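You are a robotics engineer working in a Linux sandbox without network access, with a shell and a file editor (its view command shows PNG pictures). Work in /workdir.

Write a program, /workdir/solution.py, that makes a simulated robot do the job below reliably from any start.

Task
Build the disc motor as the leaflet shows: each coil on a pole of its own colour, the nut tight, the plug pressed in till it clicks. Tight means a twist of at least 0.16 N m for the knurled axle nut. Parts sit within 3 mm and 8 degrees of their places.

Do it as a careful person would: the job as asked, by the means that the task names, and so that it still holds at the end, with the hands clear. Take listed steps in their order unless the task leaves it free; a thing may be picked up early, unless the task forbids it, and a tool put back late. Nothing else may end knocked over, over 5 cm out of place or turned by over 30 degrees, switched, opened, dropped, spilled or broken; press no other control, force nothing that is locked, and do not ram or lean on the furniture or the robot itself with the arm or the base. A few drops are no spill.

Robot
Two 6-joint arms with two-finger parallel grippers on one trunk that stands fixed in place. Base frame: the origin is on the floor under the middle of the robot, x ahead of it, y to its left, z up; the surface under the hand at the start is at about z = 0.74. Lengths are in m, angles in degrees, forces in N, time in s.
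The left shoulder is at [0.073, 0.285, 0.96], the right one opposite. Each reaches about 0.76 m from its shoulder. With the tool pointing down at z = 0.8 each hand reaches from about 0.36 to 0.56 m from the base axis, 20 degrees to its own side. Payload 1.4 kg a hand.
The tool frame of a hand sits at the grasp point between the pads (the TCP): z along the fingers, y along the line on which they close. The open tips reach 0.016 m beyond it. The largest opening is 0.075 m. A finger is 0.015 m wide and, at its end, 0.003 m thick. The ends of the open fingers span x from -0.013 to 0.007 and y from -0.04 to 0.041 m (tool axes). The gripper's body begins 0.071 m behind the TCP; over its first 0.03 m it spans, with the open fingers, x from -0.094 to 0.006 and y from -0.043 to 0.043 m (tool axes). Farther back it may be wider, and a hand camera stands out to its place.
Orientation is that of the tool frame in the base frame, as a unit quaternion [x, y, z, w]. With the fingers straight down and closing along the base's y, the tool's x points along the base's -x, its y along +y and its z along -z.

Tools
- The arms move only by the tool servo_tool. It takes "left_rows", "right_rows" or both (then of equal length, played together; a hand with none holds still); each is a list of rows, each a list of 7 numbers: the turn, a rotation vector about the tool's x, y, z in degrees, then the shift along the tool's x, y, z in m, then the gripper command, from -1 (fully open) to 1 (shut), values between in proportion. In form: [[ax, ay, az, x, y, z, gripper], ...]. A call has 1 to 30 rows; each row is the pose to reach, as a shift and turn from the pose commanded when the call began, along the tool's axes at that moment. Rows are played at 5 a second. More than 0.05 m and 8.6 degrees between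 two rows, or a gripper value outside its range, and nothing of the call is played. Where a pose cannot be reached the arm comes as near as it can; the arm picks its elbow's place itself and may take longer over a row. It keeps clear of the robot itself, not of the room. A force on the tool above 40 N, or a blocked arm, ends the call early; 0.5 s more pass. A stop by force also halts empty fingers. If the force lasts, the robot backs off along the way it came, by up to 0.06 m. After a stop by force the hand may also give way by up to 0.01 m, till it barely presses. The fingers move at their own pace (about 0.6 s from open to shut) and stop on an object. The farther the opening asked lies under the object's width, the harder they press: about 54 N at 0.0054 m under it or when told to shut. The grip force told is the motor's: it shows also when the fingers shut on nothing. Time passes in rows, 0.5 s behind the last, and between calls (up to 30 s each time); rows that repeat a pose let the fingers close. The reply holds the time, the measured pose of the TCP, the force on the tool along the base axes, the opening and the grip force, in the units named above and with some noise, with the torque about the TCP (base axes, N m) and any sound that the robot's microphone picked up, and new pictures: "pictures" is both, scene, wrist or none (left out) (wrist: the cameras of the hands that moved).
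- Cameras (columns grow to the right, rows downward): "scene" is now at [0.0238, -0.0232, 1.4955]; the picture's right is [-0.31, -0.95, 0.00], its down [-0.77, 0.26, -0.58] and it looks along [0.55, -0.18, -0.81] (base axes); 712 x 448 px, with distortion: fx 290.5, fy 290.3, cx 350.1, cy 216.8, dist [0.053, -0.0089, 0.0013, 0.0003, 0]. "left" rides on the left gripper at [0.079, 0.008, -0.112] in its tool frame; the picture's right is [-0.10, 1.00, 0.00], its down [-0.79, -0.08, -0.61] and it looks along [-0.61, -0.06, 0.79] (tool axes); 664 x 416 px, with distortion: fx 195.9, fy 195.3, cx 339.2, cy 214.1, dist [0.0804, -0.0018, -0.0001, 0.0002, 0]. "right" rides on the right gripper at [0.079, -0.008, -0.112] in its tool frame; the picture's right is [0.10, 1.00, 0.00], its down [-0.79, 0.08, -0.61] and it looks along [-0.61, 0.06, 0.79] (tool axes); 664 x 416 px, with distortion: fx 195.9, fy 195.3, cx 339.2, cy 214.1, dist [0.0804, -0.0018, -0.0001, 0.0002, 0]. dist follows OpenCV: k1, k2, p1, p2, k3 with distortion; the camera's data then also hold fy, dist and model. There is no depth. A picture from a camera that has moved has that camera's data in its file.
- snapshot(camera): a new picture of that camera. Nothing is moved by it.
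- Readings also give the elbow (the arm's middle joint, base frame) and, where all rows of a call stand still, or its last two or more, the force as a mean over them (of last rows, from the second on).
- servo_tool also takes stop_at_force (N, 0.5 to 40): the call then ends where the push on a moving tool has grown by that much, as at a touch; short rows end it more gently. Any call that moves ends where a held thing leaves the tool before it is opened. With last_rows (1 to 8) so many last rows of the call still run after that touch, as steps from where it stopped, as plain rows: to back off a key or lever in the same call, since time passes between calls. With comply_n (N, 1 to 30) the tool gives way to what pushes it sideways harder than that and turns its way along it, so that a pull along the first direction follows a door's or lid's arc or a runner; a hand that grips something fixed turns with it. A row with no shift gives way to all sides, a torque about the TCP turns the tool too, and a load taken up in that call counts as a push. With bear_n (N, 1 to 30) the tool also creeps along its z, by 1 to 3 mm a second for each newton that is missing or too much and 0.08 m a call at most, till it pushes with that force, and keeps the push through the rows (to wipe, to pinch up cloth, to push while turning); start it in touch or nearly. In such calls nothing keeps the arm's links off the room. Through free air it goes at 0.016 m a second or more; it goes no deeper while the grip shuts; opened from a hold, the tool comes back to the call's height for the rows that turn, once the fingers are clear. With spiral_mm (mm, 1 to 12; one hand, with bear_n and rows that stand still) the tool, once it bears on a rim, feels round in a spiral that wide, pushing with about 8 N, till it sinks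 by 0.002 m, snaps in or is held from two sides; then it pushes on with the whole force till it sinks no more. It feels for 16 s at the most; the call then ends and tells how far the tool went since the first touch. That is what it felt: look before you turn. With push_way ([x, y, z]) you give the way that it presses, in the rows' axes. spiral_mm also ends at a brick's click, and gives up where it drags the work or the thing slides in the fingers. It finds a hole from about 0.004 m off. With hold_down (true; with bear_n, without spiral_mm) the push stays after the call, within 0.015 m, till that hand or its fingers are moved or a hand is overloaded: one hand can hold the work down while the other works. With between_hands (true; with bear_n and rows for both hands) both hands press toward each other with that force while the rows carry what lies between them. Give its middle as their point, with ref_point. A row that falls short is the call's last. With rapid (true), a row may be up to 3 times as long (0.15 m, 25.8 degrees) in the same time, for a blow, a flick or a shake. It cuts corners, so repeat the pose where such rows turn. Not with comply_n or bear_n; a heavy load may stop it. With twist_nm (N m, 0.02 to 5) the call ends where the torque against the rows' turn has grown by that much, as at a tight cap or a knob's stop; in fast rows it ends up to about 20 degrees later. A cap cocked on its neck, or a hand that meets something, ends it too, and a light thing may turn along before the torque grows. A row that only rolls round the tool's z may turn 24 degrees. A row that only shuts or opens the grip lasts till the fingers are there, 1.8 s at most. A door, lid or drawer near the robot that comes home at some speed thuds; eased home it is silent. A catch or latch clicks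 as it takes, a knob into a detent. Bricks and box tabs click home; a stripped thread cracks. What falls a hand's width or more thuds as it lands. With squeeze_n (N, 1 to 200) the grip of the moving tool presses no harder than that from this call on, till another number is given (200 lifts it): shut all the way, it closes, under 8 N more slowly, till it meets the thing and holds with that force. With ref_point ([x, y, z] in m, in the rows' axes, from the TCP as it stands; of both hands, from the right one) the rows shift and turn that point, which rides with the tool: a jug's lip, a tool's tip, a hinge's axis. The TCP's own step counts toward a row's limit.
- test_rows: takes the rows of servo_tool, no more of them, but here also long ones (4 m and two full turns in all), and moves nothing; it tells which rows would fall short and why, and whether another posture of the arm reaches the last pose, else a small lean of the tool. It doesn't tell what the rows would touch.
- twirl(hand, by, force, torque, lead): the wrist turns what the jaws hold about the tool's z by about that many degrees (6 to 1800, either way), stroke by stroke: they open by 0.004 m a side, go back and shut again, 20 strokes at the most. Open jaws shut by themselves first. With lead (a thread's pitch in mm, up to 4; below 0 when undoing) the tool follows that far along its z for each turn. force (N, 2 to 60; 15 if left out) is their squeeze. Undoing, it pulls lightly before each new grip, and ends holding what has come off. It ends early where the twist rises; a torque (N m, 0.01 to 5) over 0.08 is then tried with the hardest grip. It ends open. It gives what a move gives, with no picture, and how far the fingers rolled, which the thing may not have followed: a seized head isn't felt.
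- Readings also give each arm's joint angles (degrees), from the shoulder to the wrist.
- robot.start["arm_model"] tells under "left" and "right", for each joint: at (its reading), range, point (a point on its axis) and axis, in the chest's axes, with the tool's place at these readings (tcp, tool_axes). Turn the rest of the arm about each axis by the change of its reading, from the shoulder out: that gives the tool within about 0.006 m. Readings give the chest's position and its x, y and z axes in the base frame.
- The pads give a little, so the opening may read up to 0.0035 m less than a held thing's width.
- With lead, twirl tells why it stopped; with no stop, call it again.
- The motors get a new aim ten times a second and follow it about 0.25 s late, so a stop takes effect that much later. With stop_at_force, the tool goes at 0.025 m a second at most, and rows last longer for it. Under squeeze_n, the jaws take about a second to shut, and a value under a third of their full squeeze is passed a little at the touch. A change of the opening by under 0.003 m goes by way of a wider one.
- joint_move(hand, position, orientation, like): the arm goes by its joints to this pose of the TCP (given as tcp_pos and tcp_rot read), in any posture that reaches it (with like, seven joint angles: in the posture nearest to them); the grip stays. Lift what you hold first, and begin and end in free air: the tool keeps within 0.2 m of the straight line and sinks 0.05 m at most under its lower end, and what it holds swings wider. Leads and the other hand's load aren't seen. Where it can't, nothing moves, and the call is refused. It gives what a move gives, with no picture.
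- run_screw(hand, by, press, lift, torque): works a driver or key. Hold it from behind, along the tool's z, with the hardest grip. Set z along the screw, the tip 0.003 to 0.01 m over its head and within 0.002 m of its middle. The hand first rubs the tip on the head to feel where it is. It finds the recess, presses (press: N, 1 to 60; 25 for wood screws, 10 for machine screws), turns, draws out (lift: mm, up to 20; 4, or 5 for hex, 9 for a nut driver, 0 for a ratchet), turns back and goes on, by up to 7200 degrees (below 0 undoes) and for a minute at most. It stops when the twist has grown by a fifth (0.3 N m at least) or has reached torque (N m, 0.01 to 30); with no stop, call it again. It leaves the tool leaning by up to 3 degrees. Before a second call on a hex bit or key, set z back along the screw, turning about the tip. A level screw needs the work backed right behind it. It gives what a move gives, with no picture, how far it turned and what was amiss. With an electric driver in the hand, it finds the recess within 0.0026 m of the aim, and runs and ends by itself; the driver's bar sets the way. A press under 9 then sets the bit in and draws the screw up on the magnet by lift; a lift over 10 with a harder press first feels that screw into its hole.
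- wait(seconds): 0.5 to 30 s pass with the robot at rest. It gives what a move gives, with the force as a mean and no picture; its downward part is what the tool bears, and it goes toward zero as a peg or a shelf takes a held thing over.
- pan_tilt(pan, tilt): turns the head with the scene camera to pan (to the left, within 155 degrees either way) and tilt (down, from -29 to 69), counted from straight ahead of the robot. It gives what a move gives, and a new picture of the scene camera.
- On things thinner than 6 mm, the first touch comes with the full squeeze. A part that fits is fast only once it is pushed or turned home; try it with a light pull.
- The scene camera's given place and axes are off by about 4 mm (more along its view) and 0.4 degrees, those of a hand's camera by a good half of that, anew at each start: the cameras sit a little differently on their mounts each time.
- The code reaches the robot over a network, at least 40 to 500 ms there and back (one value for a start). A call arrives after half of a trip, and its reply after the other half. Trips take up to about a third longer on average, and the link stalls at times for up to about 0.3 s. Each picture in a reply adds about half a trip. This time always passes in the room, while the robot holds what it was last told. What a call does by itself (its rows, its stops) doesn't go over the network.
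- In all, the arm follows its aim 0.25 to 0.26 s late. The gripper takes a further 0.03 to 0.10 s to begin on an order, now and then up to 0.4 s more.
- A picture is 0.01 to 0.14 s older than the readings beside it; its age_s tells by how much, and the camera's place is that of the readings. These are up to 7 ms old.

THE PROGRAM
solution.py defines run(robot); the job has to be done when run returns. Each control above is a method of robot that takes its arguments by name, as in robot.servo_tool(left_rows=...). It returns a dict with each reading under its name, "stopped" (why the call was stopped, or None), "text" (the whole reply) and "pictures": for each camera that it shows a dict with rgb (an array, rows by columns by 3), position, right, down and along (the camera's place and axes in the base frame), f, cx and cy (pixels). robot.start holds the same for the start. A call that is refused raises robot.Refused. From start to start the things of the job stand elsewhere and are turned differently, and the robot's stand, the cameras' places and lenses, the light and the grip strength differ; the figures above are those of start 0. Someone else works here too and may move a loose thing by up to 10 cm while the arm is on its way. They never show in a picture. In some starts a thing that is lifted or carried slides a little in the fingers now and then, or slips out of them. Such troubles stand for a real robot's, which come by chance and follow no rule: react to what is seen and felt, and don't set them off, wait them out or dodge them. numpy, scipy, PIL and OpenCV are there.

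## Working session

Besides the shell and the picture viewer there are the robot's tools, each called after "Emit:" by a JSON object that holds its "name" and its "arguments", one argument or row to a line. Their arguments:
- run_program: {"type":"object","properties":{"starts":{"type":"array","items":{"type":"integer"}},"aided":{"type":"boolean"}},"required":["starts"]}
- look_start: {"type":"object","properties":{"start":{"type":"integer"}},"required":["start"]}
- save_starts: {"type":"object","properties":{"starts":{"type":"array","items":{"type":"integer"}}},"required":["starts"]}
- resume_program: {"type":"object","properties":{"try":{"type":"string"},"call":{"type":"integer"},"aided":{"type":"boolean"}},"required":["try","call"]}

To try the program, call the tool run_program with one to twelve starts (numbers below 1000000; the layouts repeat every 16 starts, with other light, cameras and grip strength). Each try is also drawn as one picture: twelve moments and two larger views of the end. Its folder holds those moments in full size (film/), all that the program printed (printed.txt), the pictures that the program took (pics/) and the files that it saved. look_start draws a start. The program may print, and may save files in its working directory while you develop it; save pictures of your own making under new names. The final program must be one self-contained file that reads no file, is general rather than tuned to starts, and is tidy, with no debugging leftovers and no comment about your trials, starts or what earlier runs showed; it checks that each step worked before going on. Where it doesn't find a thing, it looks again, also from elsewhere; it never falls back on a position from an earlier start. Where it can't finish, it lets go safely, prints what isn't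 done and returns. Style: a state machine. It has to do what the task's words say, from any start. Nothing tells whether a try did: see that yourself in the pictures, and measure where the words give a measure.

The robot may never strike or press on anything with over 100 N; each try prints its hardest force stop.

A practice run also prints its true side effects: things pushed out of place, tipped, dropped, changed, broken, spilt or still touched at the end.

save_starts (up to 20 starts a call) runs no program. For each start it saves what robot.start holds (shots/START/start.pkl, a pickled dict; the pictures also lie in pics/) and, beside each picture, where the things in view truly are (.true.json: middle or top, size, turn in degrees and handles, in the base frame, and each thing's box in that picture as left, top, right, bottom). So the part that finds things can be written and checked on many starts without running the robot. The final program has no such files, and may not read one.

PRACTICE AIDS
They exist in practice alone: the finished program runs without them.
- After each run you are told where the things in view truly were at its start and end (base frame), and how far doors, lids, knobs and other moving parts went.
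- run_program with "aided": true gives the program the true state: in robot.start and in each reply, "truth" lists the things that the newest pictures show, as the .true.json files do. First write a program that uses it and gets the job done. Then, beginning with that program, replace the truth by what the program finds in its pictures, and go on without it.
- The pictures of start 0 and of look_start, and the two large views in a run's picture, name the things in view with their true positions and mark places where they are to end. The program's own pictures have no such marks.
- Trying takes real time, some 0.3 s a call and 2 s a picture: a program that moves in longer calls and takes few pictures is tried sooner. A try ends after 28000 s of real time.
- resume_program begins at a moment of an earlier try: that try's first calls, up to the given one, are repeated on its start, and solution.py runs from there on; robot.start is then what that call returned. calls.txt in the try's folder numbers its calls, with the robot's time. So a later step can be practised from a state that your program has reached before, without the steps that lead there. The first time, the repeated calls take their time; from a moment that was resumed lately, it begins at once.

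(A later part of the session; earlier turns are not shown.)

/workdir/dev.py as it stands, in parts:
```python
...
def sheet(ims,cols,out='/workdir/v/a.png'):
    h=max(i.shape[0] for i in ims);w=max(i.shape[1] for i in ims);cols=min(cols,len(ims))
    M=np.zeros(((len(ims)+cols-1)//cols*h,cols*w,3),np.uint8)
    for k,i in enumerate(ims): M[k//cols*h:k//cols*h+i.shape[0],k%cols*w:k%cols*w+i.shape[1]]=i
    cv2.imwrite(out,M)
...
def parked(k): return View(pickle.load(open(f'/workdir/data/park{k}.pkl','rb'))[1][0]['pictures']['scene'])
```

```bash
cd /workdir && cat src/d_models.py src/e_survey.py
```

```text
# ---------------------------------------------------------------- the things on the bench (sizes in millimetres)

CUES = {"red": RED, "yellow": YELLOW, "blue": BLUE}
POLE_COLOURS = ("blue", "red", "yellow") * 3
POLES = [48 * level((40 * k - 10) * DEG)[:2] for k in range(9)]
POLE_FOOT, POLE_TOP, SHOULDER, SHAFT_TOP, AXLE_TOP = 18.0, 44.7, 45.7, 93.0, 107.3
SOCKET, SOCKET_TOP = (104.15, 0.0), 31.3
TRAY_TOP, PEG_TOP = 10.0, 16.0
BEARING_PEGS = [(-64, -32), (-64, 32)]


def stator_shape():
    """The motor's base: origin under the axle, x toward the socket."""
    shape = Shape()
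    for at, colour in zip(POLES, POLE_COLOURS):
        shape.ring(4.85, POLE_TOP, CUES[colour], 12, at)
        shape.ring(15.45, POLE_FOOT, CUES[colour], 24, at)
        shape.cylinder(6.5, POLE_FOOT, POLE_TOP - 1, at)
    for low, high, top, cue, step in (((-84.5, -84), (124.2, 84), 13.4, ANY, 10),
                                      ((86, -26.1), (119.7, 26.1), 22.3, ANY, 4),
                                      ((95.5, -16.85), (112.8, 16.85), SOCKET_TOP, BRIGHT, 2)):
        shape.rectangle(low, high, top, cue, step)
        shape.box((*low, 0), (*high, top))
    for at in product((-71.6, 71.6), repeat=2):
        shape.ring(5, 13.7, BRIGHT, 12, at)
    shape.cylinder(66, 0, POLE_FOOT)
    shape.cylinder(9.15, POLE_FOOT, SHOULDER, cue=ANY)
    shape.ring(8.75, SHOULDER, BRIGHT, 20)
    shape.cylinder(6, SHOULDER, SHAFT_TOP, cue=ANY, count=16)
    shape.cylinder(5, SHAFT_TOP + 2, AXLE_TOP - 1, cue=ANY, count=6)
    shape.ring(4, AXLE_TOP, ANY, 16)
    return shape


def tray_shape(half, pegs, holder=None):
    """A flat tray with pegs (place, radius, top) and perhaps a holder for the plug."""
    shape = Shape()
    shape.rectangle(np.negative(half), half, TRAY_TOP, ANY, 6)
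    shape.box((*np.negative(half), 0), (*half, TRAY_TOP))
    for at, radius, top in pegs:
        shape.cylinder(radius, TRAY_TOP, top, at)
        shape.ring(radius, TRAY_TOP, DARK, 12, at)
    if holder:
        shape.box((*np.subtract(holder, (8, 16)), TRAY_TOP), (*np.add(holder, (8, 16)), PEG_TOP))
    return shape


def coil_shape(cue):
    shape = Shape()
    shape.cylinder(13.06, -9.5, 9.5, cue=ANY, count=10)
    for end in (-1, 1):
        shape.cylinder(14, 9.5 * end, 12 * end)
        shape.ring(14, 11.8 * end, cue, 48)
        shape.ring(7.39, 12 * end, DARK, 28, facing=end)
        shape.ring(13.1, 3.3 * end, ANY, 24)
    return shape


def sleeve_shape(radius, bore, height, cue):
    shape = Shape()
    shape.cylinder(radius, -height / 2, height / 2, cue=cue, count=10)
    for end in (-1, 1):
        shape.ring(radius, (height / 2 - 0.4) * end, cue, 40)
        shape.ring(bore, height / 2 * end, DARK, 28, facing=end)
    return shape


def bearing_shape():
    shape = Shape()
    shape.cylinder(15.7, -5, 5, cue=ANY, count=6)
    for end in (-1, 1):
        shape.ring(15.7, 4.5 * end, ANY, 48)
        shape.ring(13.35, 5 * end, DARK, 48, facing=end)
        shape.ring(9.0, 5 * end, BRIGHT, 36, facing=end)
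        shape.ring(6.7, 5 * end, DARK, 24, facing=end)
    return shape


def rotor_shape():
    shape = Shape()
    shape.cylinder(63, -16.4, -10.8)
    shape.ring(63, -10.8, ANY, 90)
    shape.ring(63, -16.4, DARK, 90)
    shape.ring(26.8, -8.7, ANY, 48)
    shape.cylinder(19.5, -10.8, 18, cue=ANY, count=10)
    shape.ring(19, 18, ANY, 48)
    shape.ring(10, 18, DARK, 32)
    return shape


def nut_shape():
    shape = Shape()
    shape.cylinder(16, -2.1, 8, cue=RED)
    shape.cylinder(9, -8, -2.1)
    shape.ring(15.7, 8, RED, 48)
    shape.ring(16, -2.1, RED, 48)
    shape.ring(5, 8, DARK, 20, facing=1)
    return shape


def plug_shape():
    shape = Shape()
    shape.box((-7.75, -15.75, -6.1), (7.75, 15.75, 15))
    shape.box((-4.5, -12, -15), (4.5, 12, -6.1))
    shape.rectangle((-7.65, -15.65), (7.65, 15.65), 15, BRIGHT, 1.5)
    shape.rectangle((-7.75, -15.75), (7.75, 15.75), -6.1, ANY, 1.5)
    for x, y in product((-1, 1), repeat=2):
        shape.line((7.6 * x, 15.6 * y, -6.1), (7.6 * x, 15.6 * y, 15), (x, y, 0), ANY, 10)
    for y in (-9.09, 0, 9.09):
        shape.ring(2.25, 15, YELLOW, 12, (0, y), facing=1)
    return shape


class Kind:
    """A kind of part. Its frame lies at its middle, z along its axis.

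    spans are the widths that the fingers may close on, along its y and then its x; grip is the height
    above its middle at which they take it.
    """

    def __init__(self, name, tint, shape, radius, height, spans, grip, reversible=True):
        self.name, self.tint, self.shape, self.reversible = name, tint, shape, reversible
        self.radius, self.height, self.grip = radius * MM, height * MM, grip * MM
        self.spans = [span * MM for span in spans]
        self.round = len(spans) == 1

    def depth(self, axis):
        """How far it reaches below its middle when its axis points this way."""
        rise = min(abs(axis[2]), 1.0)
        return self.height / 2 * rise + (self.radius if self.round else self.spans[1] / 2) * np.sqrt(1 - rise ** 2)


COILS = {colour: Kind(colour + " coil", colour, coil_shape(cue), 14, 24, [28], 9) for colour, cue in CUES.items()}
BEARING = Kind("bearing", "steel", bearing_shape(), 16, 10, [32], 3.5)
SPACER = Kind("spacer", "black", sleeve_shape(9.25, 6.7, 12, DARK), 9.25, 12, [18.5], 5.5)
ROTOR = Kind("rotor", "disc", rotor_shape(), 63, 36, [39], 11, reversible=False)
COLLAR = Kind("collar", "yellow", sleeve_shape(9.25, 7.0, 15, YELLOW), 9.25, 15, [18.5], 5.5)
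NUT = Kind("nut", "red", nut_shape(), 16, 16, [32], 6.5, reversible=False)
PLUG = Kind("plug", "white", plug_shape(), 17.5, 30, [31.5, 15.5], 9, reversible=False)
KINDS = [*COILS.values(), BEARING, SPACER, ROTOR, COLLAR, NUT, PLUG]

STATOR = stator_shape()
COIL_TRAY = tray_shape((84, 84), [(at, 5.5, PEG_TOP) for at in product((-58, 0, 58), repeat=2)])
PARTS_TRAY = tray_shape((90.7, 59.5), [(at, radius, top) for at in BEARING_PEGS + [(0, -32), (0, 32), (64, -32)]
                                       for radius, top in ((8.3, PEG_TOP), (4.2, 20))], holder=(64, 32))


# ---------------------------------------------------------------- finding things

MINT = np.array([0.82, 1.0, 0.91], np.float32)
FLAT = np.array([10 * MM, 10 * MM, 0.01 * MM, 1e-4, 1e-4, 10 * DEG])
USUAL_AREA = {"coil": 1100, "nut": 1150, "bearing": 900, "plug": 750, "collar": 400, "spacer": 190}  # square mm


def disc(radius):
    return cv2.getStructuringElement(cv2.MORPH_ELLIPSE, (2 * radius + 1, 2 * radius + 1))


def morph(mask, operation, radius):
    return cv2.morphologyEx(mask.astype(np.uint8), operation, disc(radius)) > 0


def largest_patch(mask):
    count, labels, stats, _ = cv2.connectedComponentsWithStats(mask.astype(np.uint8), connectivity=4)
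    return labels == 1 + stats[1:, cv2.CC_STAT_AREA].argmax() if count > 1 else mask


def filled_hull(size, pixels):
    mask = np.zeros(size, np.uint8)
    if len(pixels):
        cv2.fillConvexPoly(mask, cv2.convexHull(np.rint(np.clip(pixels, -4000, 4000)).astype(np.int32)), 1)
    return mask > 0


def silhouette(view, shape, pose, grow=0.0):
    """The pixels that a shape's solids cover."""
    around = np.array([level(angle) for angle in np.linspace(0, 2 * np.pi, 20, endpoint=False)])
    solids = [np.vstack([around * (radius + grow) + [x, y, z] for z in (low, high + grow)])
              for x, y, radius, low, high in shape.cylinders]
    solids += [np.array(list(product(*zip(box[:3] - grow, box[3:] + grow)))) for box in shape.boxes]
    mask = np.zeros(view.blocked.shape, bool)
    for corners in solids:
        mask |= filled_hull(mask.shape, view.project(apply(pose, corners)))
    return mask


def tints(view):
    """Masks of the colours in a picture, judged against the bench's green."""
    def mat_like(colours):
        red, green, blue = np.moveaxis(colours, -1, 0)
        light = colours.mean(-1) + 1e-3
        return ((np.abs((green - red) / light - 0.21) < 0.085) & (np.abs((green - blue) / light - 0.11) < 0.07)
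                & (light > 0.4) & ~view.blocked)

    sample = view.smooth[::3, ::3][~view.blocked[::3, ::3]]
    sample = sample[sample[:, 1] > 0.8 * np.percentile(sample[:, 1], 70)]
    greenness = (2 * sample[:, 1] - sample[:, 0] - sample[:, 2]) / (sample.sum(1) + 1)
    reference = np.median(sample[greenness >= np.percentile(greenness, 75)], 0)
    for _ in range(2):
        colours = view.smooth * (MINT / np.maximum(reference, 1))
        mat = mat_like(colours)
        reference = np.median(view.smooth[mat], 0) if mat.any() else reference
    small = cv2.resize(np.dstack([colours[..., 1] * mat, mat]).astype(np.float32), None, fx=0.125, fy=0.125,
                       interpolation=cv2.INTER_AREA)
    small = cv2.GaussianBlur(small, (0, 0), 3)
    colours = colours / cv2.resize((small[..., 0] + 0.02) / (small[..., 1] + 0.02), tuple(view.size))[..., None]
    red, green, blue = np.moveaxis(colours, -1, 0)
    light = colours.mean(-1) + 1e-3
    plain = (np.abs(green - red) < 0.115 * light) & (green - blue < 0.05 * light) & (blue - green < 0.14 * light)
    masks = {"mat": mat,
             "red": (red > 1.45 * green) & (red > 1.3 * blue) & (red > 0.18),
             "yellow": (green > 1.35 * blue) & (red > 0.9 * green) & (red < 1.4 * green) & (red > 0.18),
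             "blue": (blue > 1.25 * green) & (blue > 1.3 * red) & (blue > 0.2),
             "black": colours.max(-1) < 0.42,
             "white": (light > 0.85) & (red > 0.95 * green) & (red > 1.02 * blue) & (green < 1.3 * blue),
             "grey": plain & (light > 0.55)}
    return {name: mask & ~view.blocked for name, mask in masks.items()}


class Sighting:
    """A patch that may be a part: its tint, its place, and the area it shows in square metres."""

    def __init__(self, tint, position, area):
        self.tint, self.position, self.area = tint, position, area
        self.radius = ROTOR.radius if tint == "disc" else float(np.sqrt(area / np.pi))


def tint_of(masks, rows, columns):
    """The first tint that has its share of these pixels."""
    needs = {"blue": 0.025, "yellow": 0.1, "red": 0.14, "black": 0.3, "white": 0.2}
    return next((tint for tint, need in needs.items() if masks[tint][rows, columns].mean() > need), "steel")


def patches(view, masks, mask, height):
    """The patches of a mask as sightings; height(place) gives the level at which a part's middle would lie there."""
    def sighting(pixels):
        outline = cv2.convexHull(pixels.astype(np.float32))[:, 0]
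        middle = pixels.mean(0)
        position = view.on_level(middle, height(view.on_level(middle, TABLE + 0.015)))
        rays = view.rays(middle + np.array([[0, 0], [1, 0], [0, 1]]))
        pixel = norm(np.cross(rays[1] - rays[0], rays[2] - rays[0])) * norm(position - view.eye) ** 2
        return Sighting(tint_of(masks, pixels[:, 1], pixels[:, 0]), position, cv2.contourArea(outline) * pixel)

    mask = morph(morph(mask, cv2.MORPH_CLOSE, 1), cv2.MORPH_OPEN, 1)
    count, labels = cv2.connectedComponents(mask.astype(np.uint8), connectivity=4)
    found = []
    for label in range(1, count):
        pixels = np.argwhere(labels == label)[:, ::-1]
        whole = sighting(pixels)
        if 1800 * MM ** 2 < whole.area < 3200 * MM ** 2 and whole.tint in CUES:
            along = (pixels - pixels.mean(0)) @ np.linalg.eigh(np.cov(pixels.T))[1][:, 1]
            found += [sighting(pixels[along < 0]), sighting(pixels[along >= 0])]
        else:
            found.append(whole)
    return [each for each in found if each.area > (70 if each.tint == "black" else 150) * MM ** 2]


class Wall:
    """An upright or leaning board: the middle of its foot, the level way into it, its half width and its lean."""

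    def __init__(self, foot, inward, half_width, lean=0.0):
        self.foot, self.inward, self.half_width = foot, inward, half_width
        self.normal = UP * np.sin(lean) - inward * np.cos(lean)

    def distance(self, points):
        ahead = (points - self.foot) @ self.normal
        beside = np.abs((points - self.foot) @ np.cross(UP, self.inward)) - self.half_width
        return np.where(beside > 0, np.hypot(beside, np.maximum(ahead, 0)), np.maximum(ahead, beside))


class Chart:
    """The bench as one picture shows it from above."""

    CELL = 4 * MM
    CORNER = np.array([0.06, -1.0])
    SIZE = (270, 500)

    def __init__(self, view):
        self.view, self.masks = view, tints(view)
        self.points = self.place(np.moveaxis(np.indices(self.SIZE), 0, -1), TABLE + TRAY_TOP * MM)
        self.pixels = view.project(self.points)
        self.seen = view.shows(self.pixels) & ((self.points - view.eye) @ view.pose[:3, 2] > 0.02)
        mat = morph(self.layer(self.masks["mat"]) > 0.5, cv2.MORPH_OPEN, 1)
        self.mat = largest_patch(morph(mat, cv2.MORPH_CLOSE, 1))
        self.bench = filled_hull(self.SIZE, np.argwhere(self.mat)[:, ::-1])

    def place(self, cells, height=TABLE):
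        level_part = self.CORNER + np.asarray(cells) * self.CELL
        return np.concatenate([level_part, np.full(level_part.shape[:-1] + (1,), height)], -1)

    def cell(self, points):
        cells = np.rint((np.asarray(points)[..., :2] - self.CORNER) / self.CELL).astype(int)
        return tuple(np.moveaxis(np.clip(cells, 0, np.subtract(self.SIZE, 1)), -1, 0))

    def layer(self, mask):
        return self.view.sample(self.pixels, mask.astype(np.float32)) * self.seen

    def within(self, margin):
        """The pixels of the bench top, less a margin in cells."""
        bench = morph(self.bench, cv2.MORPH_ERODE if margin > 0 else cv2.MORPH_DILATE, abs(margin))
        return filled_hull(self.view.blocked.shape, self.pixels[bench & self.seen])

    def match(self, evidence, inside, reach, yaws):
        """The pose at which an outline holds the most evidence and has the least around it, and its score."""
        line = np.arange(-round(reach / self.CELL) - 4, round(reach / self.CELL) + 5) * self.CELL
        offsets = np.stack([*np.meshgrid(line, line, indexing="ij"), np.zeros((len(line),) * 2)], -1)
        best = (-np.inf, None)
        for yaw in yaws:
            body = inside(offsets @ turn(UP * yaw))
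            rim = morph(body, cv2.MORPH_DILATE, 3) & ~body
            score = cv2.filter2D(evidence.astype(np.float32), -1, (body / body.sum() - rim / rim.sum()).astype(np.float32))
            score[~self.bench] = -1
            if score.max() > best[0]:
                best = (float(score.max()), standing(self.place(np.unravel_index(score.argmax(), self.SIZE)), yaw))
        return best

    def find_plate(self, evidence, shape, period):
        """The best pose for the lowest box of a shape."""
        box = shape.boxes[0]
        half = (box[3:5] - box[:2]) / 2
        return self.match(evidence, lambda p: (np.abs(p[..., :2]) <= half).all(-1), norm(half),
                          np.arange(0, period, 5 * DEG))

    def find_stator(self, others=()):
        """The stator's pose; the colours round the poles tell its two ends apart."""
        evidence = self.layer(~(self.masks["mat"] | self.masks["grey"] | self.masks["white"]))
        evidence = morph(evidence > 0.5, cv2.MORPH_CLOSE, 3) & self.bench
        _, middle = self.find_plate(evidence, STATOR, np.pi)
        fits = []
        for yaw in np.arange(4) * np.pi / 2:
            pose = middle @ standing((0, 0, 0), yaw) @ frame(-(STATOR.boxes[0, :3] + STATOR.boxes[0, 3:]) / 2 * [1, 1, 0])
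            fits.append(fit_shape(self.view, STATOR, pose, FLAT, others, (4, 3, 2, 2, 1.5, 1.5)))
        return max(fits, key=lambda fit: fit.support)

    def find_trays(self, covered):
        """The trays as pairs of shape and pose."""
        grey, trays = self.layer(self.masks["grey"] & ~covered) * self.bench, []
        for shape, period in ((COIL_TRAY, np.pi / 2), (PARTS_TRAY, np.pi)):
            score, pose = self.find_plate(grey, shape, period)
            if score > 0.5:
                pose = fit_shape(self.view, shape, pose, FLAT, reaches=(2.5, 2, 1.5)).pose
                grey *= 1 - self.layer(silhouette(self.view, shape, pose, 4 * MM))
                trays.append((shape, pose))
        return trays

    def find_disc(self, covered):
        evidence = self.layer((self.masks["grey"] | self.masks["white"]) & ~covered) * self.bench
        score, pose = self.match(evidence, lambda p: np.hypot(p[..., 0], p[..., 1]) <= ROTOR.radius, ROTOR.radius, [0])
        return [Sighting("disc", pose[:3, 3] + UP * ROTOR.height / 2, np.pi * ROTOR.radius ** 2)] if score > 0.5 else []

    def find_walls(self):
        """The leaflet, by the foot of its white sheet, and the board behind the bench."""
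        sheet = largest_patch(morph(self.masks["white"] & self.within(5), cv2.MORPH_CLOSE, 1))
        if sheet.sum() < 1000:
            return []
        outline = cv2.approxPolyDP(cv2.convexHull(np.argwhere(sheet)[:, ::-1].astype(np.float32)), 3, True)[:, 0]
        corners = self.view.on_level(outline, TABLE)
        edges = list(zip(corners, np.roll(corners, -1, 0)))
        a, b = min((edge for edge in edges if norm(edge[1] - edge[0]) > 0.25), default=edges[0],
                   key=lambda edge: norm((edge[0] + edge[1]) / 2 - self.view.eye))
        inward = unit(np.cross(UP, b - a))
        inward *= np.sign(inward @ (a - self.view.eye))
        box = self.place(cv2.boxPoints(cv2.minAreaRect(np.argwhere(self.mat).astype(np.float32))))
        middles = (box + np.roll(box, -1, 0)) / 2
        ways = unit(middles - box.mean(0))
        back = (ways @ inward).argmax()
        return [Wall((a + b) / 2, inward, norm(b - a) / 2 + 0.005, 22 * DEG), Wall(middles[back], ways[back], 0.8)]


def likeness(view, kind, position, reach=3.0):
    """How well an upright part near this place answers the picture, from 0 to 1."""
    trace = Trace(view, kind.shape, frame(position))
    return trace.best_shift(view, reach, 0.75)[1] if len(trace) > 8 else 0.0


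class Bench:
    """What is known of the bench: the motor and what it carries, the trays, the walls and the loose things."""

    def __init__(self):
        self.stator = None
        self.mounted = []
        self.trays, self.walls, self.sightings = [], [], []
        self.chart = None

    def motor(self):
        """The stator and its mounted parts as pairs of shape and pose."""
        return [(STATOR, self.stator)] + [(kind.shape, self.stator @ seat) for kind, seat in self.mounted]

    def floor(self, position):
        """The height of the tray or bench top at this place."""
        on_tray = any((np.abs(apply(inverse(pose), position)[:2]) < shape.boxes[0, 3:5]).all()
                      for shape, pose in self.trays)
        return TABLE + on_tray * TRAY_TOP * MM

    def survey(self, view):
        """Bring everything up to date from a view of the whole bench; False if it shows no motor."""
        chart = Chart(view)
        if self.stator is None:
            fit = chart.find_stator()
            if fit.support < 0.55:
                return False
            self.stator = fit.pose
        self.chart, self.walls = chart, self.walls or chart.find_walls()
        self.sightings = self.scan(chart)
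        return True

    def candidates(self, kind):
        """The sightings that may be a part of this kind, the likeliest first."""
        def doubt(sighting):
            usual = np.pi * kind.radius ** 2 if kind is ROTOR else USUAL_AREA[kind.name.split()[-1]] * MM ** 2
            tint = 0 if sighting.tint == kind.tint else 2 if {sighting.tint, kind.tint} & {"steel"} else 9
            if kind is COLLAR and sighting.tint in ("white", "black"):
                tint = 2
            if sighting.tint == "red" and kind.tint == "red":
                nut = likeness(self.chart.view, NUT, sighting.position - UP * 3 * MM)
                coil = likeness(self.chart.view, COILS["red"], sighting.position)
                tint = np.clip(12 * (nut - coil - 0.07) * (-1 if kind is NUT else 1), -0.5, 1.5) + 0.5
            return tint + 3 * max(abs(np.log(sighting.area / usual)) - 0.25, 0)

        return [each for each in sorted(self.sightings, key=doubt) if doubt(each) < 4]

    def scan(self, chart):
        view = chart.view
        covered = np.any([silhouette(view, shape, pose, 3 * MM) for shape, pose in self.motor()], 0)
        found = chart.find_disc(covered)
        for sighting in found:
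            covered |= silhouette(view, ROTOR.shape, frame(sighting.position), 8 * MM)
        self.trays = [(shape, self.facing(view, shape, pose)) for shape, pose in chart.find_trays(covered)]
        masks, ground = chart.masks, chart.masks["mat"].copy()
        coloured = np.any([masks[tint] for tint in CUES], 0)
        marked = coloured | masks["black"] | masks["white"]
        for shape, pose in self.trays:
            tray = silhouette(view, shape, pose, 4 * MM)
            ground |= tray & (masks["grey"] | self.tray_lines(view, shape, pose) & ~marked)
            for at in BEARING_PEGS if shape is PARTS_TRAY else ():
                home = apply(pose, np.r_[at, PEG_TOP] * MM) + UP * BEARING.height / 2
                if likeness(view, BEARING, home) > 0.25:
                    found.append(Sighting("steel", home, 850 * MM ** 2))
                    covered |= silhouette(view, BEARING.shape, frame(home), 4 * MM)
        ground |= self.behind_walls(view, -0.012) & ~coloured
        loose = chart.within(1) & ~(ground | covered | self.behind_walls(view, 0.025) | view.blocked)
        near_colour = morph(coloured & loose, cv2.MORPH_DILATE, 3)
        for mask in (loose & near_colour, loose & ~near_colour):
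            found += [new for new in patches(view, masks, mask, lambda place: self.floor(place) + 0.011)
                      if all(norm(new.position - old.position) > old.radius + 3 * MM for old in found)]
        return [each for each in found if each.tint == "disc" or each.tint == "blue" or each.area < 3000 * MM ** 2]

    def facing(self, view, shape, pose):
        """A tray's pose with its ends the right way round: as before, or else by where the bearings are."""
        ways = [pose, pose @ standing((0, 0, 0), np.pi)]
        before = [old for old_shape, old in self.trays if old_shape is shape]
        if before:
            return max(ways, key=lambda way: way[:3, 0] @ before[0][:3, 0])
        return max(ways, key=lambda way: sum(likeness(view, BEARING, apply(way, np.r_[at, PEG_TOP + 5] * MM))
                                             for at in BEARING_PEGS))

    def behind_walls(self, view, depth):
        mask = np.zeros(view.blocked.shape, bool)
        for wall in self.walls:
            along = np.cross(UP, wall.inward) * (wall.half_width + 0.01)
            rise = unit(np.cross(wall.normal, along))
            foot = [wall.foot + wall.inward * depth + along * step for step in np.linspace(-1, 1, 9)]
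            mask |= filled_hull(mask.shape, view.project(np.vstack([foot, foot + 0.3 * rise * np.sign(rise[2])])))
        return mask

    @staticmethod
    def tray_lines(view, shape, pose):
        """The pixels of a tray's rim and pegs."""
        pegs = Shape()
        pegs.cylinders, pegs.boxes = shape.cylinders, shape.boxes[1:]
        return silhouette(view, pegs, pose, 3 * MM) | ~morph(silhouette(view, shape, pose), cv2.MORPH_ERODE, 4)


def seek(view, shape, pose, reach, others=(), masked=True, on_level=True):
    """The pose moved to where its edges lie best within reach pixels, and its score."""
    trace = Trace(view, shape, pose, others, False)
    if len(trace) < 8:
        return pose, 0.0
    shift, score = trace.best_shift(view, reach, max(1.0, reach / 14), masked)
    middle = trace.points.mean(0)
    pixel = view.project(middle)
    if on_level:
        return shifted(pose, view.on_level(pixel + shift, middle[2]) - middle), score
    about = frame(view.eye)
    return about @ frame(rotation=swing(view.rays(pixel), view.rays(pixel + shift))) @ inverse(about) @ pose, score


def resting_ways(kind):
    """Rotations in which a part may rest, each with how far its tilt is in doubt."""
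    ways = [(turn(UP * yaw), 1.5 * DEG) for yaw in (np.arange(0, np.pi, 12 * DEG) if not kind.round else [0])]
    if kind.round and kind is not ROTOR:
        ways += [(turn(level(way) * 27 * DEG), 12 * DEG) for way in np.arange(8) * np.pi / 4]
        ways += [(turn(level(way) * np.pi / 2), 12 * DEG) for way in np.arange(10) * np.pi / 10]
    return ways


def agreement(view, masks, kind, fit):
    """A fit's support, less what the colours inside and around its outline say against it."""
    body = silhouette(view, kind.shape, fit.pose)
    inside = morph(body, cv2.MORPH_ERODE, 1) & ~view.blocked
    if inside.sum() < 30:
        return 0.0
    band = morph(body, cv2.MORPH_DILATE, 5) & ~morph(body, cv2.MORPH_DILATE, 1)
    score = fit.support - masks["mat"][inside].mean()
    tint = tint_of(masks, *np.nonzero(inside))
    if kind.tint in masks:
        score -= masks[kind.tint][band].mean() + (masks[kind.tint][inside].mean() < 0.12)
    if tint in CUES and tint != kind.tint and masks[tint][inside].mean() > 0.3:
        score -= 1
    return float(score)


def locate(view, kind, place, floor, reach=0.03):
    """The pose of a part that rests near this place, with how well it agrees with the picture."""
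    masks, tries = tints(view), []
    pixels = float(np.clip(0.8 * reach * view.focal[0] / norm(place - view.eye), 8, 42))
    for rotation, doubt in resting_ways(kind):
        pose = frame([*place[:2], floor + kind.depth(rotation[:, 2])], rotation)
        pose, score = seek(view, kind.shape, pose, pixels)
        tries.append((score + 0.1 * (doubt < 5 * DEG), doubt, pose))
    best = (-np.inf, None)
    for _, doubt, pose in sorted(tries, key=lambda each: -each[0])[:6]:
        pose, _ = seek(view, kind.shape, pose, 8)
        spread = [0.012, 0.012, 0.006, doubt, doubt, 15 * DEG]
        fit = fit_shape(view, kind.shape, pose, spread, reaches=(5, 4, 3, 2, 1.5, 1.5))
        score = agreement(view, masks, kind, fit) + 0.06 * (doubt < 5 * DEG)
        best = max(best, (score, fit.pose), key=lambda each: each[0])
    return best[1], best[0]
```

```bash
cd /workdir && cat src/f_arm.py dev.py; cat solution.py | tail -40
```

```text
# ---------------------------------------------------------------- the hand and the arm

WIDEST = 0.075
ANCHOR = np.array([0.0, 0.0, 9 * MM])  # the point between the pads that is put on a part's axis
# Sections of a finger in millimetres: z, the x of its back edge, and its thickness. Its front is at FRONT.
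FINGER = np.array([[15.5, -5, 2.5], [8, -11, 3.7], [-6, -21, 6], [-14, -27, 8], [-34, -45, 16.5], [-50, -68, 23],
                   [-66, -80, 24]])
FRONT = 6.9


def camera_mount(hand):
    side = 1 if hand == "left" else -1
    axes = np.array([[-0.0975 * side, 0.9952, 0], [-0.7872, -0.0768 * side, -0.612], [-0.609, -0.0597 * side, 0.791]])
    return frame(np.array([79.5, 7.7 * side, -111.8]) * MM, Rotation.from_matrix(axes.T).as_matrix())


def finger_outline(opening):
    """The edges by which the fingers show where their camera truly sits."""
    shape, half = Shape(), opening / 2 / MM
    for side in (-1, 1):
        for a, b, outward, count in (((FRONT, 2.5, 13.5), (FRONT, 5.38, -1.6), (0, side, 0), 10),
                                     ((FRONT, 7.0, -11.6), (FRONT, 22.1, -47.6), (0, side, 0), 20),
                                     ((-9.1, 0, 10.4), (-22.1, -0.16, -7.6), (0, -side, 0), 8),
                                     ((-28.1, 0.23, -15.6), (-45.1, 1.44, -33.6), (0, -side, 0), 12),
                                     ((FRONT, 0.5, 14.4), (FRONT, 1.5, 14.4), (0, 0, 1), 3)):
            shape.line(*[(x, side * (half + y), z) for x, y, z in (a, b)], outward, DARK, count)
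    shape.line((FRONT, half - 30, -66.3), (FRONT, half - 15, -66.3), (0, 0, 1), DARK, 10)
    return shape


def hand_cover(opening):
    """Corners of convex pieces that cover the hand in its own camera's picture."""
    half, pieces = opening / 2 / MM, []
    for side, sections in product((-1, 1), zip(FINGER, FINGER[1:])):
        pieces.append([(x, side * (half + y), z) for z, back, thick in sections
                       for x, y in ((FRONT, 0), (FRONT, thick), (back, 0))])
    pieces.append(list(product((FRONT, -30), (half - 36, half + 25), (-66, -80))))
    pieces.append(list(product((FRONT + 2, -94), (-58, 58), (-74, -105))))
    pieces.append(list(product((0, -80), (-45, 45), (-100, -150))))
    return [np.array(piece, float) * MM for piece in pieces]


def hand_points(opening):
    """Points on the hand in its tool frame, and for each how much room it needs beyond that."""
    half, rows = opening / 2 / MM, []
    for z in (15.5, 12, 8, 3, -3, -9, -16, -23, -30, -37, -44, -51, -58, -66):
        back, thick = (np.interp(-z, -FINGER[:, 0], FINGER[:, k]) for k in (1, 2))
        section = [(FRONT, 0), (FRONT, thick), (back, 0), (back, 0.5 * thick), ((FRONT + back) / 2, 0.8 * thick)]
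        section += [(FRONT, thick / 2)] * (thick > 9)
        rows += [(x, side * (half + y), z, min(3, (15.5 - z) / 25)) for side in (-1, 1) for x, y in section]
    wide = max(45, half + 24)
    rows += [(x, y, z, 3) for y in np.linspace(-wide, wide, 11)
             for x, z in ((FRONT, -66), (FRONT, -84), (FRONT, -101), (-20, -71), (-94, -68), (-94, -101))]
    rows += [(x, 0, z, 12) for x, z in ((5, -118), (22, -122), (39, -124), (56, -124))]
    rows += [(85, y, -120, 20) for y in (-8, 8)]
    rows += [(-44, 0, z, 36) for z in (-120, -150, -180, -215, -250)]
    rows = np.array(rows) * MM
    return rows[:, :3], rows[:, 3]


class Misreading:
    """How far the tool truly is from its reading: a Gaussian process, taught by pictures of the motor."""

    BACKLASH = 0.11 * DEG
    SMOOTH = np.square([1.2 * MM] * 3 + [0.25 * DEG] * 3)
    PASSING = np.square([0.7 * MM] * 3 + [0.1 * DEG] * 3)

    def __init__(self, linkage):
        self.linkage = linkage
        self.samples, self.errors, self.noises = [], [], []
        self.weights, self.gain = np.zeros(0), np.zeros((0, 0))

    def sample(self, reading, lag, odometer):
        """The causes of an error at this reading, each as the twist that one standard deviation of it gives."""
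        joints = self.linkage.backward(reading)
        here = self.linkage.forward(joints)
        axes = np.column_stack([twist_between(here, pose) for pose in self.linkage.forward(joints + 1e-5 * np.eye(6))]) / 1e-5
        out = reading[:3, 3] - self.linkage.base
        load = (norm(out[:2]) - 0.5) / 0.2
        causes = [axes * 1.4 * DEG, axes[:, 1:4] * load * 0.2 * DEG, axes[:, :1] * lag * 0.4,
                  carry(out) * [0.01, 0.01, 0.004, 0.4 * DEG, 0.4 * DEG, 0.8 * DEG],
                  np.kron(np.eye(2), reading[:3, :3]) * ([1 * MM] * 3 + [0.25 * DEG] * 3),
                  np.r_[out - unit(out) * 0.55, 0, 0, 0][:, None] * 0.012]
        return np.hstack(causes), joints, odometer, -axes[:, 0] * lag

    def kernel(self, a, b):
        smooth = np.exp(-0.5 * np.sum(((a[1] - b[1]) / [0.35, 0.35, 0.6, 0.7, 0.7, 0.9]) ** 2))
        return a[0] @ b[0].T + np.diag(self.SMOOTH * smooth + self.PASSING * np.exp(-abs(a[2] - b[2]) / 0.5))

    def links(self, sample):
        return np.hstack([np.zeros((6, 0))] + [self.kernel(sample, other) for other in self.samples])

    def twist(self, sample):
        return sample[3] + self.links(sample) @ self.weights

    def doubt(self, sample):
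        links = self.links(sample)
        return self.kernel(sample, sample) - links @ self.gain @ links.T

    def learn(self, sample, twist, noise):
        self.samples = self.samples[:3] + self.samples[3:][-40:] + [sample]
        self.errors = self.errors[:3] + self.errors[3:][-40:] + [twist - sample[3]]
        self.noises = self.noises[:3] + self.noises[3:][-40:] + [noise]
        self.gain = np.linalg.inv(np.vstack([self.links(each) for each in self.samples]) + block_diag(*self.noises))
        self.weights = self.gain @ np.concatenate(self.errors)

    def joint_errors(self):
        """The share of the error that acts like fixed offsets of the joints and of the arm's base."""
        if not self.samples:
            return np.zeros(6), np.zeros(3)
        causes = np.vstack([sample[0] for sample in self.samples]).T @ self.weights
        return causes[:6] * 1.4 * DEG, causes[10:13] * [0.01, 0.01, 0.004]


class Arm:
    """One arm. Poses given to it and told by it are true ones; only aims are in terms of its readings."""

    def __init__(self, robot, hand):
        self.robot, self.hand, self.side = robot, hand, 1 if hand == "left" else -1
        self.linkage = Linkage(robot.start, hand)
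        self.misreading = Misreading(self.linkage)
        self.mount, self.mount_known = camera_mount(hand), False
        self.reading = self.read(robot.start)
        self.command = self.reading
        self.lag = self.odometer = 0.0
        self.opening, self.width = WIDEST, robot.start[hand + "_grip_width"]
        self.parked = False

    def read(self, reply):
        return frame(reply[self.hand + "_tcp_pos"], Rotation.from_quat(reply[self.hand + "_tcp_rot"]).as_matrix())

    def sample(self):
        return self.misreading.sample(self.reading, self.lag, self.odometer)

    @property
    def pose(self):
        return nudged(self.reading, self.misreading.twist(self.sample()))

    def aim_for(self, pose):
        """The reading at which the tool will truly have this pose."""
        start, aim = self.linkage.backward(self.reading), pose
        for _ in range(3):
            change = self.linkage.backward(aim) - start
            lag = np.clip(self.lag + change[0], -Misreading.BACKLASH, Misreading.BACKLASH)
            twist = self.misreading.twist(self.misreading.sample(aim, lag, self.odometer + norm(change)))
            aim = nudged(pose, -twist)
        return aim

    def joints(self, poses):
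        """Roughly the joint readings for these true poses; the bend is below zero where they are out of reach."""
        offsets, shift = self.misreading.joint_errors()
        joints = self.linkage.backward(frame(-shift) @ poses)
        joints[..., 2] = np.minimum(joints[..., 2] - offsets[2], joints[..., 2])
        return joints - offsets * [1, 1, 0, 1, 1, 1]

    def poses(self, joints):
        offsets, shift = self.misreading.joint_errors()
        return frame(shift) @ self.linkage.forward(joints + offsets)

    def note(self, reply, aims=()):
        """Take in a reply, following the play of the yaw joint along the aims that led there."""
        reading = self.read(reply)
        steps = np.diff(self.linkage.backward(np.array([self.reading, *aims[:-2:3], reading])), axis=0)
        for step in steps:
            self.lag = float(np.clip(self.lag + step[0], -Misreading.BACKLASH, Misreading.BACKLASH))
        self.odometer += float(np.linalg.norm(steps, axis=1).sum())
        self.reading, self.width = reading, reply[self.hand + "_grip_width"]
        self.force, self.torque = (np.array(reply[self.hand + name]) for name in ("_contact_force", "_torque"))

    def play(self, aims, openings=None, **options):
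        """Move through these aims, one a row. Gives the last reply; a stop ends it."""
        openings = [self.opening] * len(aims) if openings is None else openings
        self.parked = False
        for first in range(0, len(aims), 30):
            batch, back = aims[first:first + 30], inverse(self.command)
            rows = [[*(turn_vector((back @ aim)[:3, :3]) / DEG).tolist(), *(back @ aim)[:3, 3].tolist(),
                     float(np.clip(1 - 2 * opening / WIDEST, -1, 1))] for aim, opening in zip(batch, openings[first:])]
            reply = self.robot.servo_tool(**{self.hand + "_rows": rows}, **options)
            self.note(reply, batch)
            self.command, self.opening = batch[-1], openings[first + len(batch) - 1]
            if reply["stopped"]:
                self.command = self.reading
                break
        return reply

    def sweep(self, stops, speed=0.2):
        """Go through these joint readings, easing in and out. False if the arm was stopped."""
        self.command = self.reading
        stops = [self.linkage.backward(self.reading), *stops]
        joints = np.vstack([stops[:1]] + [np.linspace(a, b, 41)[1:] for a, b in zip(stops, stops[1:])])
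        steps = np.array([twist_between(a, b) for a, b in pairwise(self.linkage.forward(joints))])
        length = np.maximum(np.linalg.norm(steps[:, :3], axis=1), np.linalg.norm(steps[:, 3:], axis=1) * 0.3)
        length = np.r_[0, np.cumsum(length + 1e-9)]
        count = int(np.ceil(length[-1] / (speed / 5))) + 3
        pace = np.minimum(np.minimum(np.arange(1, count + 1), np.arange(count, 0, -1)) / 3 - 1 / 6, 1)
        marks = np.r_[np.cumsum(pace) / pace.sum(), 1] * length[-1]
        path = self.linkage.forward(np.column_stack([np.interp(marks, length, column) for column in joints.T]))
        return not self.play(list(path))["stopped"]

    def glide(self, aim, step=0.012, rest=1, **options):
        """Go straight from the commanded pose to this aim, by at most step a row."""
        twist = twist_between(self.command, aim)
        count = int(np.ceil(max(norm(twist[:3]) / step, norm(twist[3:]) / (5 * DEG), 1)))
        shares = [*(np.arange(count) + 1) / count] + [1] * rest
        return self.play([nudged(self.command, twist * share) for share in shares], **options)

    def move(self, pose, step=0.012, **options):
        """Go straight to a pose from free air."""
        self.command = self.reading
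        return self.glide(self.aim_for(pose), step, **options)

    def settle(self, pose, across=0.8 * MM, upright=1.5 * MM):
        """Creep up on a pose until the joints' friction leaves the hand within these distances of it."""
        for _ in range(4):
            miss = twist_between(self.pose, pose)
            if norm(miss[:2]) < across and abs(miss[2]) < upright and norm(miss[3:]) < 1 * DEG:
                return True
            self.move(nudged(pose, -0.15 * miss))
        return False

    def grip(self, opening, rows=3, **options):
        return self.play([self.command] * rows, [opening] * rows, **options)

    def look(self):
        """A picture from the hand, placed by the arm's readings and with the hand itself masked."""
        view = View(self.robot.snapshot(camera=self.hand)["pictures"][self.hand])
        if not self.mount_known:
            self.find_mount(view)
        view.pose = self.mount
        for piece in hand_cover(self.width):
            view.blocked |= filled_hull(view.blocked.shape, view.project(piece))
        view.blocked = morph(view.blocked, cv2.MORPH_DILATE, 3 if self.mount_known else 8)
        view.pose = self.pose @ self.mount
        return view

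    def find_mount(self, view):
        """Learn from the outline of the empty fingers how the camera sits on the hand."""
        view.pose, shape = self.mount, finger_outline(self.width)
        spread = carry(-view.eye) @ covariance(np.eye(3), [2.5 * MM] * 3 + [0.25 * DEG] * 3) @ carry(-view.eye).T
        fits = []
        for depth in (-4 * MM, 0, 4 * MM):
            pose = frame(self.mount[:3, 2] * depth)
            pose = frame(seek(view, shape, pose, 12, on_level=False)[0][:3] @ [FRONT * MM, 0, -0.02, 1] - [FRONT * MM, 0, -0.02])
            fits.append(fit_shape(view, shape, pose, spread, reaches=(6, 5, 4, 3, 2, 1.5, 1.5), prior=np.eye(4)))
        fit = max(fits, key=lambda each: each.support)
        if fit.support > 0.75:
            self.mount, self.mount_known = inverse(fit.pose) @ self.mount, True

    def sight(self, view, bench, others=()):
        """Correct the arm's idea of its pose, and the view's, by where the motor shows. False if it doesn't."""
        sample, pose = self.sample(), self.pose
        others = bench.motor()[1:] + list(others)
        onto = carry(bench.stator[:3, 3] - pose[:3, 3])
        doubt = 4 * onto @ self.misreading.doubt(sample) @ onto.T
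        reach = np.sqrt(np.trace(doubt[:3, :3])) * view.focal[0] / norm(bench.stator[:3, 3] - view.eye)
        fit = Fit(bench.stator)
        for pixels in (float(np.clip(reach, 5, 50)), 50.0):
            start, _ = seek(view, STATOR, bench.stator, pixels, others, on_level=False)
            riders = [(shape, start @ inverse(bench.stator) @ at) for shape, at in others]
            reaches = (8, 6, 4, 3, 2, 1.5, 1.5) if pixels > 12 else (4, 3, 2, 1.5, 1.5)
            fit = fit_shape(view, STATOR, start, doubt * max(1, pixels / reach) ** 2, riders, reaches, bench.stator)
            if fit.support > 0.5:
                break
        if fit.support < 0.5 or fit.count < 40:
            return False
        noise = np.linalg.inv(fit.information + np.diag([1e2] * 6)) + covariance(np.eye(3), [0.15 * MM] * 3 + [0.08 * DEG] * 3)
        back = np.linalg.inv(onto)
        self.misreading.learn(sample, twist_between(self.reading, bench.stator @ inverse(fit.pose) @ pose), back @ noise @ back.T)
        view.pose = self.pose @ self.mount
        return True
"""development helpers: loads src/*.py into this namespace"""
import glob,pickle,json,sys,time,os
for _f in sorted(glob.glob('/workdir/src/*.py')): exec(compile(open(_f).read(),_f,'exec'),globals())
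np.set_printoptions(precision=2,suppress=True,linewidth=200)
def draw(view,traces,box=None,scale=3,gamma=0.75,flip=True,text=None):
    if box is None:
        P=np.vstack([t.pixels for t in traces]);c=(P.min(0)+P.max(0))/2;w=max((P.max(0)-P.min(0)).max()/2+10,30);box=(*(c-w),*(c+w))
    x0,y0,x1,y1=[int(b) for b in box]
    if scale>20: scale=scale/(x1-x0)
    M=np.array([[scale,0,-x0*scale],[0,scale,-y0*scale]],float)
    im=cv2.warpAffine((255*(view.rgb[:,:,::-1]/255)**gamma).astype(np.uint8),M,(round((x1-x0)*scale),round((y1-y0)*scale)),flags=cv2.INTER_CUBIC)
    for k,t in enumerate(traces):
        for p in t.pixels: cv2.circle(im,tuple(int(v*16) for v in (p-[x0,y0])*scale),16,[(255,0,255),(0,255,0),(255,255,0),(0,128,255)][k%4],-1,cv2.LINE_AA,4)
    if flip: im=im[::-1,::-1].copy()
    if text: cv2.putText(im,text,(2,12),0,0.42,(0,0,0),3);cv2.putText(im,text,(2,12),0,0.42,(0,255,255),1)
    return im
def sheet(ims,cols,out='/workdir/v/a.png'):
    h=max(i.shape[0] for i in ims);w=max(i.shape[1] for i in ims);cols=min(cols,len(ims))
    M=np.zeros(((len(ims)+cols-1)//cols*h,cols*w,3),np.uint8)
    for k,i in enumerate(ims): M[k//cols*h:k//cols*h+i.shape[0],k%cols*w:k%cols*w+i.shape[1]]=i
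    cv2.imwrite(out,M)
def bundle(build,m,fixed,V,spread,iters=8,r0=3):
    """V: list of [view,pose,others]; fits the dict m"""
    keys=[k for k in m if k not in fixed];n=len(keys);m=dict(m)
    for it in range(iters):
        H=np.eye(n)*.3;g=np.zeros(n);res=[];S=build(m);alt=[build({**m,k:m[k]+1e-4}) for k in keys];early=it<iters//2
        for d in V:
            v=d[0];d[1]=fit_shape(v,S,d[1],spread,d[2],reaches=(r0+1,r0,2) if it==0 else (2,1.5)).pose
            tr=Trace(v,S,d[1],d[2]);off,stg=tr.measure(v,r0 if early else 1.5);J=tr.slopes(v,d[1][:3,3]);w=np.clip((stg-3)/20,0,1)/(1+(off/(r0/2 if early else .6))**2)**2
            trs=[Trace(v,a,d[1],d[2]) for a in alt]
            Jm=np.stack([((t.pixels-tr.pixels)*tr.normals).sum(1)/1e-4 if len(t)==len(tr) else 0*off for t in trs],1)
            Jm=Jm-J@np.linalg.solve(J.T@(J*w[:,None])+np.diag(.1/np.square(spread)),J.T@(Jm*w[:,None]))
            H+=Jm.T@(Jm*w[:,None]);g+=Jm.T@(w*off);res.append(np.c_[tr.tags,off,stg])
        for k,dx in zip(keys,np.linalg.solve(H,g)): m[k]=float(m[k]+dx)
    res=np.vstack(res);print({k:round(v,2) for k,v in m.items()},[(t,round(float(np.median(np.abs(res[(res[:,0]==t)&(res[:,2]>6),1]))),2),int(np.median(res[res[:,0]==t,2]))) for t in sorted(set(res[:,0].astype(int).tolist()))])
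    return m
def truth(k):
    d={}
    for c in('scene','left','right'):
        for t in json.load(open(f'/workdir/shots/{k}/pics/000_{c}.true.json'))['things']: d[(t['name'],tuple(t['centre']))]=t
    return list(d.values())
def parked(k): return View(pickle.load(open(f'/workdir/data/park{k}.pkl','rb'))[1][0]['pictures']['scene'])
        return o
    def park(h):
        s=1 if h=='left' else -1
        q=L[h].backward(cmd[h]);q1=np.array([s*100,-15,95,60,0,0])*DEG;q2=q1.copy();q2[0]=q[0];return jpath(h,[q2,q1])
    P={h:park(h) for h in L};n=max(map(len,P.values()));P={h:p+[p[-1]]*(n-len(p)) for h,p in P.items()}
    print(n,L['left'].forward(np.array([100,-15,95,60,0,0])*DEG)[:3,3])
    for i in range(0,n,30): r=robot.servo_tool(left_rows=rows('left',P['left'][i:i+30]),right_rows=rows('right',P['right'][i:i+30]))
    print(r['stopped'],r['time'],[(twist_between(cmd[h],read(r,h))*[1e3,1e3,1e3,57,57,57]).round(1) for h in L])
    log.append(robot.pan_tilt(pan=0,tilt=60))
    if abs(robot.start['head pan, tilt'][0]+1.3)<.2 and abs(robot.start['head pan, tilt'][1]-54.7)<.2:
        h='left';K=L[h];fr=[]
        def play(P,tag):
            r=robot.servo_tool(left_rows=rows(h,P));fr.append((tag,cmd[h],r));return read(r,h)
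        A=np.array([0,0,.009])
        for k in range(6):
            T=frame([.50,.10,.9]+rng.uniform(-.03,.03,3),attitude(rng.uniform(-60,0)*DEG,rng.uniform(28,38)*DEG))
            def err(R): return twist_between(T,R)
            def show(tag,E): print(tag,' '.join(str((e[:3]/MM).round(1)) for e in E))
            up=shifted(T,UP*.02)
            play(jpath(h,[K.backward(up)])[:30],'go')
            # A integrator
            R=play([shifted(T,UP*.01),T],'A');E=[err(R)];c=T
            for i in range(3): c=nudged(c,-E[-1]);R=play([c],'A');E.append(err(R))
            show('A',E)
            # C dither
            E=[];c=T;play([up],'up')
            for i in range(3):
                q=K.backward(c);R=play([K.forward(q+a*DEG*np.array([.6,.6,-1,1,1,1])) for a in (1,-.75,.55,-.4,.3,-.2,0)],'C');E.append(err(R));c=nudged(c,-E[-1]*.7)
            show('C',E)
            # D same approach
            E=[];c=T
            for i in range(4):
                q=K.backward(c);d=K.backward(shifted(c,UP*.008))-q;d=np.sign(d+1e-3)*np.maximum(np.abs(d),np.array([.8,1,1.4,1.4,1.4,1.4])*DEG)
                R=play([K.forward(q+a*d) for a in (1,1,.6,.3,.1,0)],'D');E.append(err(R));c=nudged(c,-E[-1])
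            show('D',E)
            E=[]
            for z in (3,6,12): R=play([shifted(c,-UP*z*MM)],'down');E.append(twist_between(shifted(T,-UP*z*MM),R))
            show(' down',E)
        pickle.dump(fr,open('fr.pkl','wb'))
    pickle.dump((robot.start,log),open('log.pkl','wb'))
```

```bash
cd /workdir && cat > t_show.py <<'E'
from dev import *
ims=[]
for k in (1,3,4,6):
    v=parked(k); ims.append(v.rgb[:,:,::-1].astype(np.uint8))
sheet(ims,2)
E
python t_show.py; ls runs; ls runs/004_start2; cat runs/004_start2/calls.txt | head -20
```

```text
002_start4
003_start2
004_start2
005_start0
005_start1
005_start2
005_start3
005_start4
005_start5
005_start6
005_start7
006_start10
006_start11
006_start12
006_start13
006_start14
006_start15
006_start8
006_start9
calls.txt
film
film.png
log.pkl
pics
printed.txt
solution.py
1 1.3 s joint_move
2 2.8 s joint_move
3 3.0 s snapshot
4 4.2 s joint_move
5 4.4 s snapshot
6 5.7 s joint_move
7 5.8 s snapshot
8 7.0 s joint_move
9 7.1 s snapshot
10 8.5 s joint_move
11 8.7 s snapshot
12 10.0 s joint_move
13 10.2 s snapshot
14 11.5 s joint_move
15 11.7 s snapshot
16 12.9 s joint_move
17 13.1 s snapshot
18 14.2 s joint_move
19 14.4 s snapshot
20 15.8 s joint_move
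```

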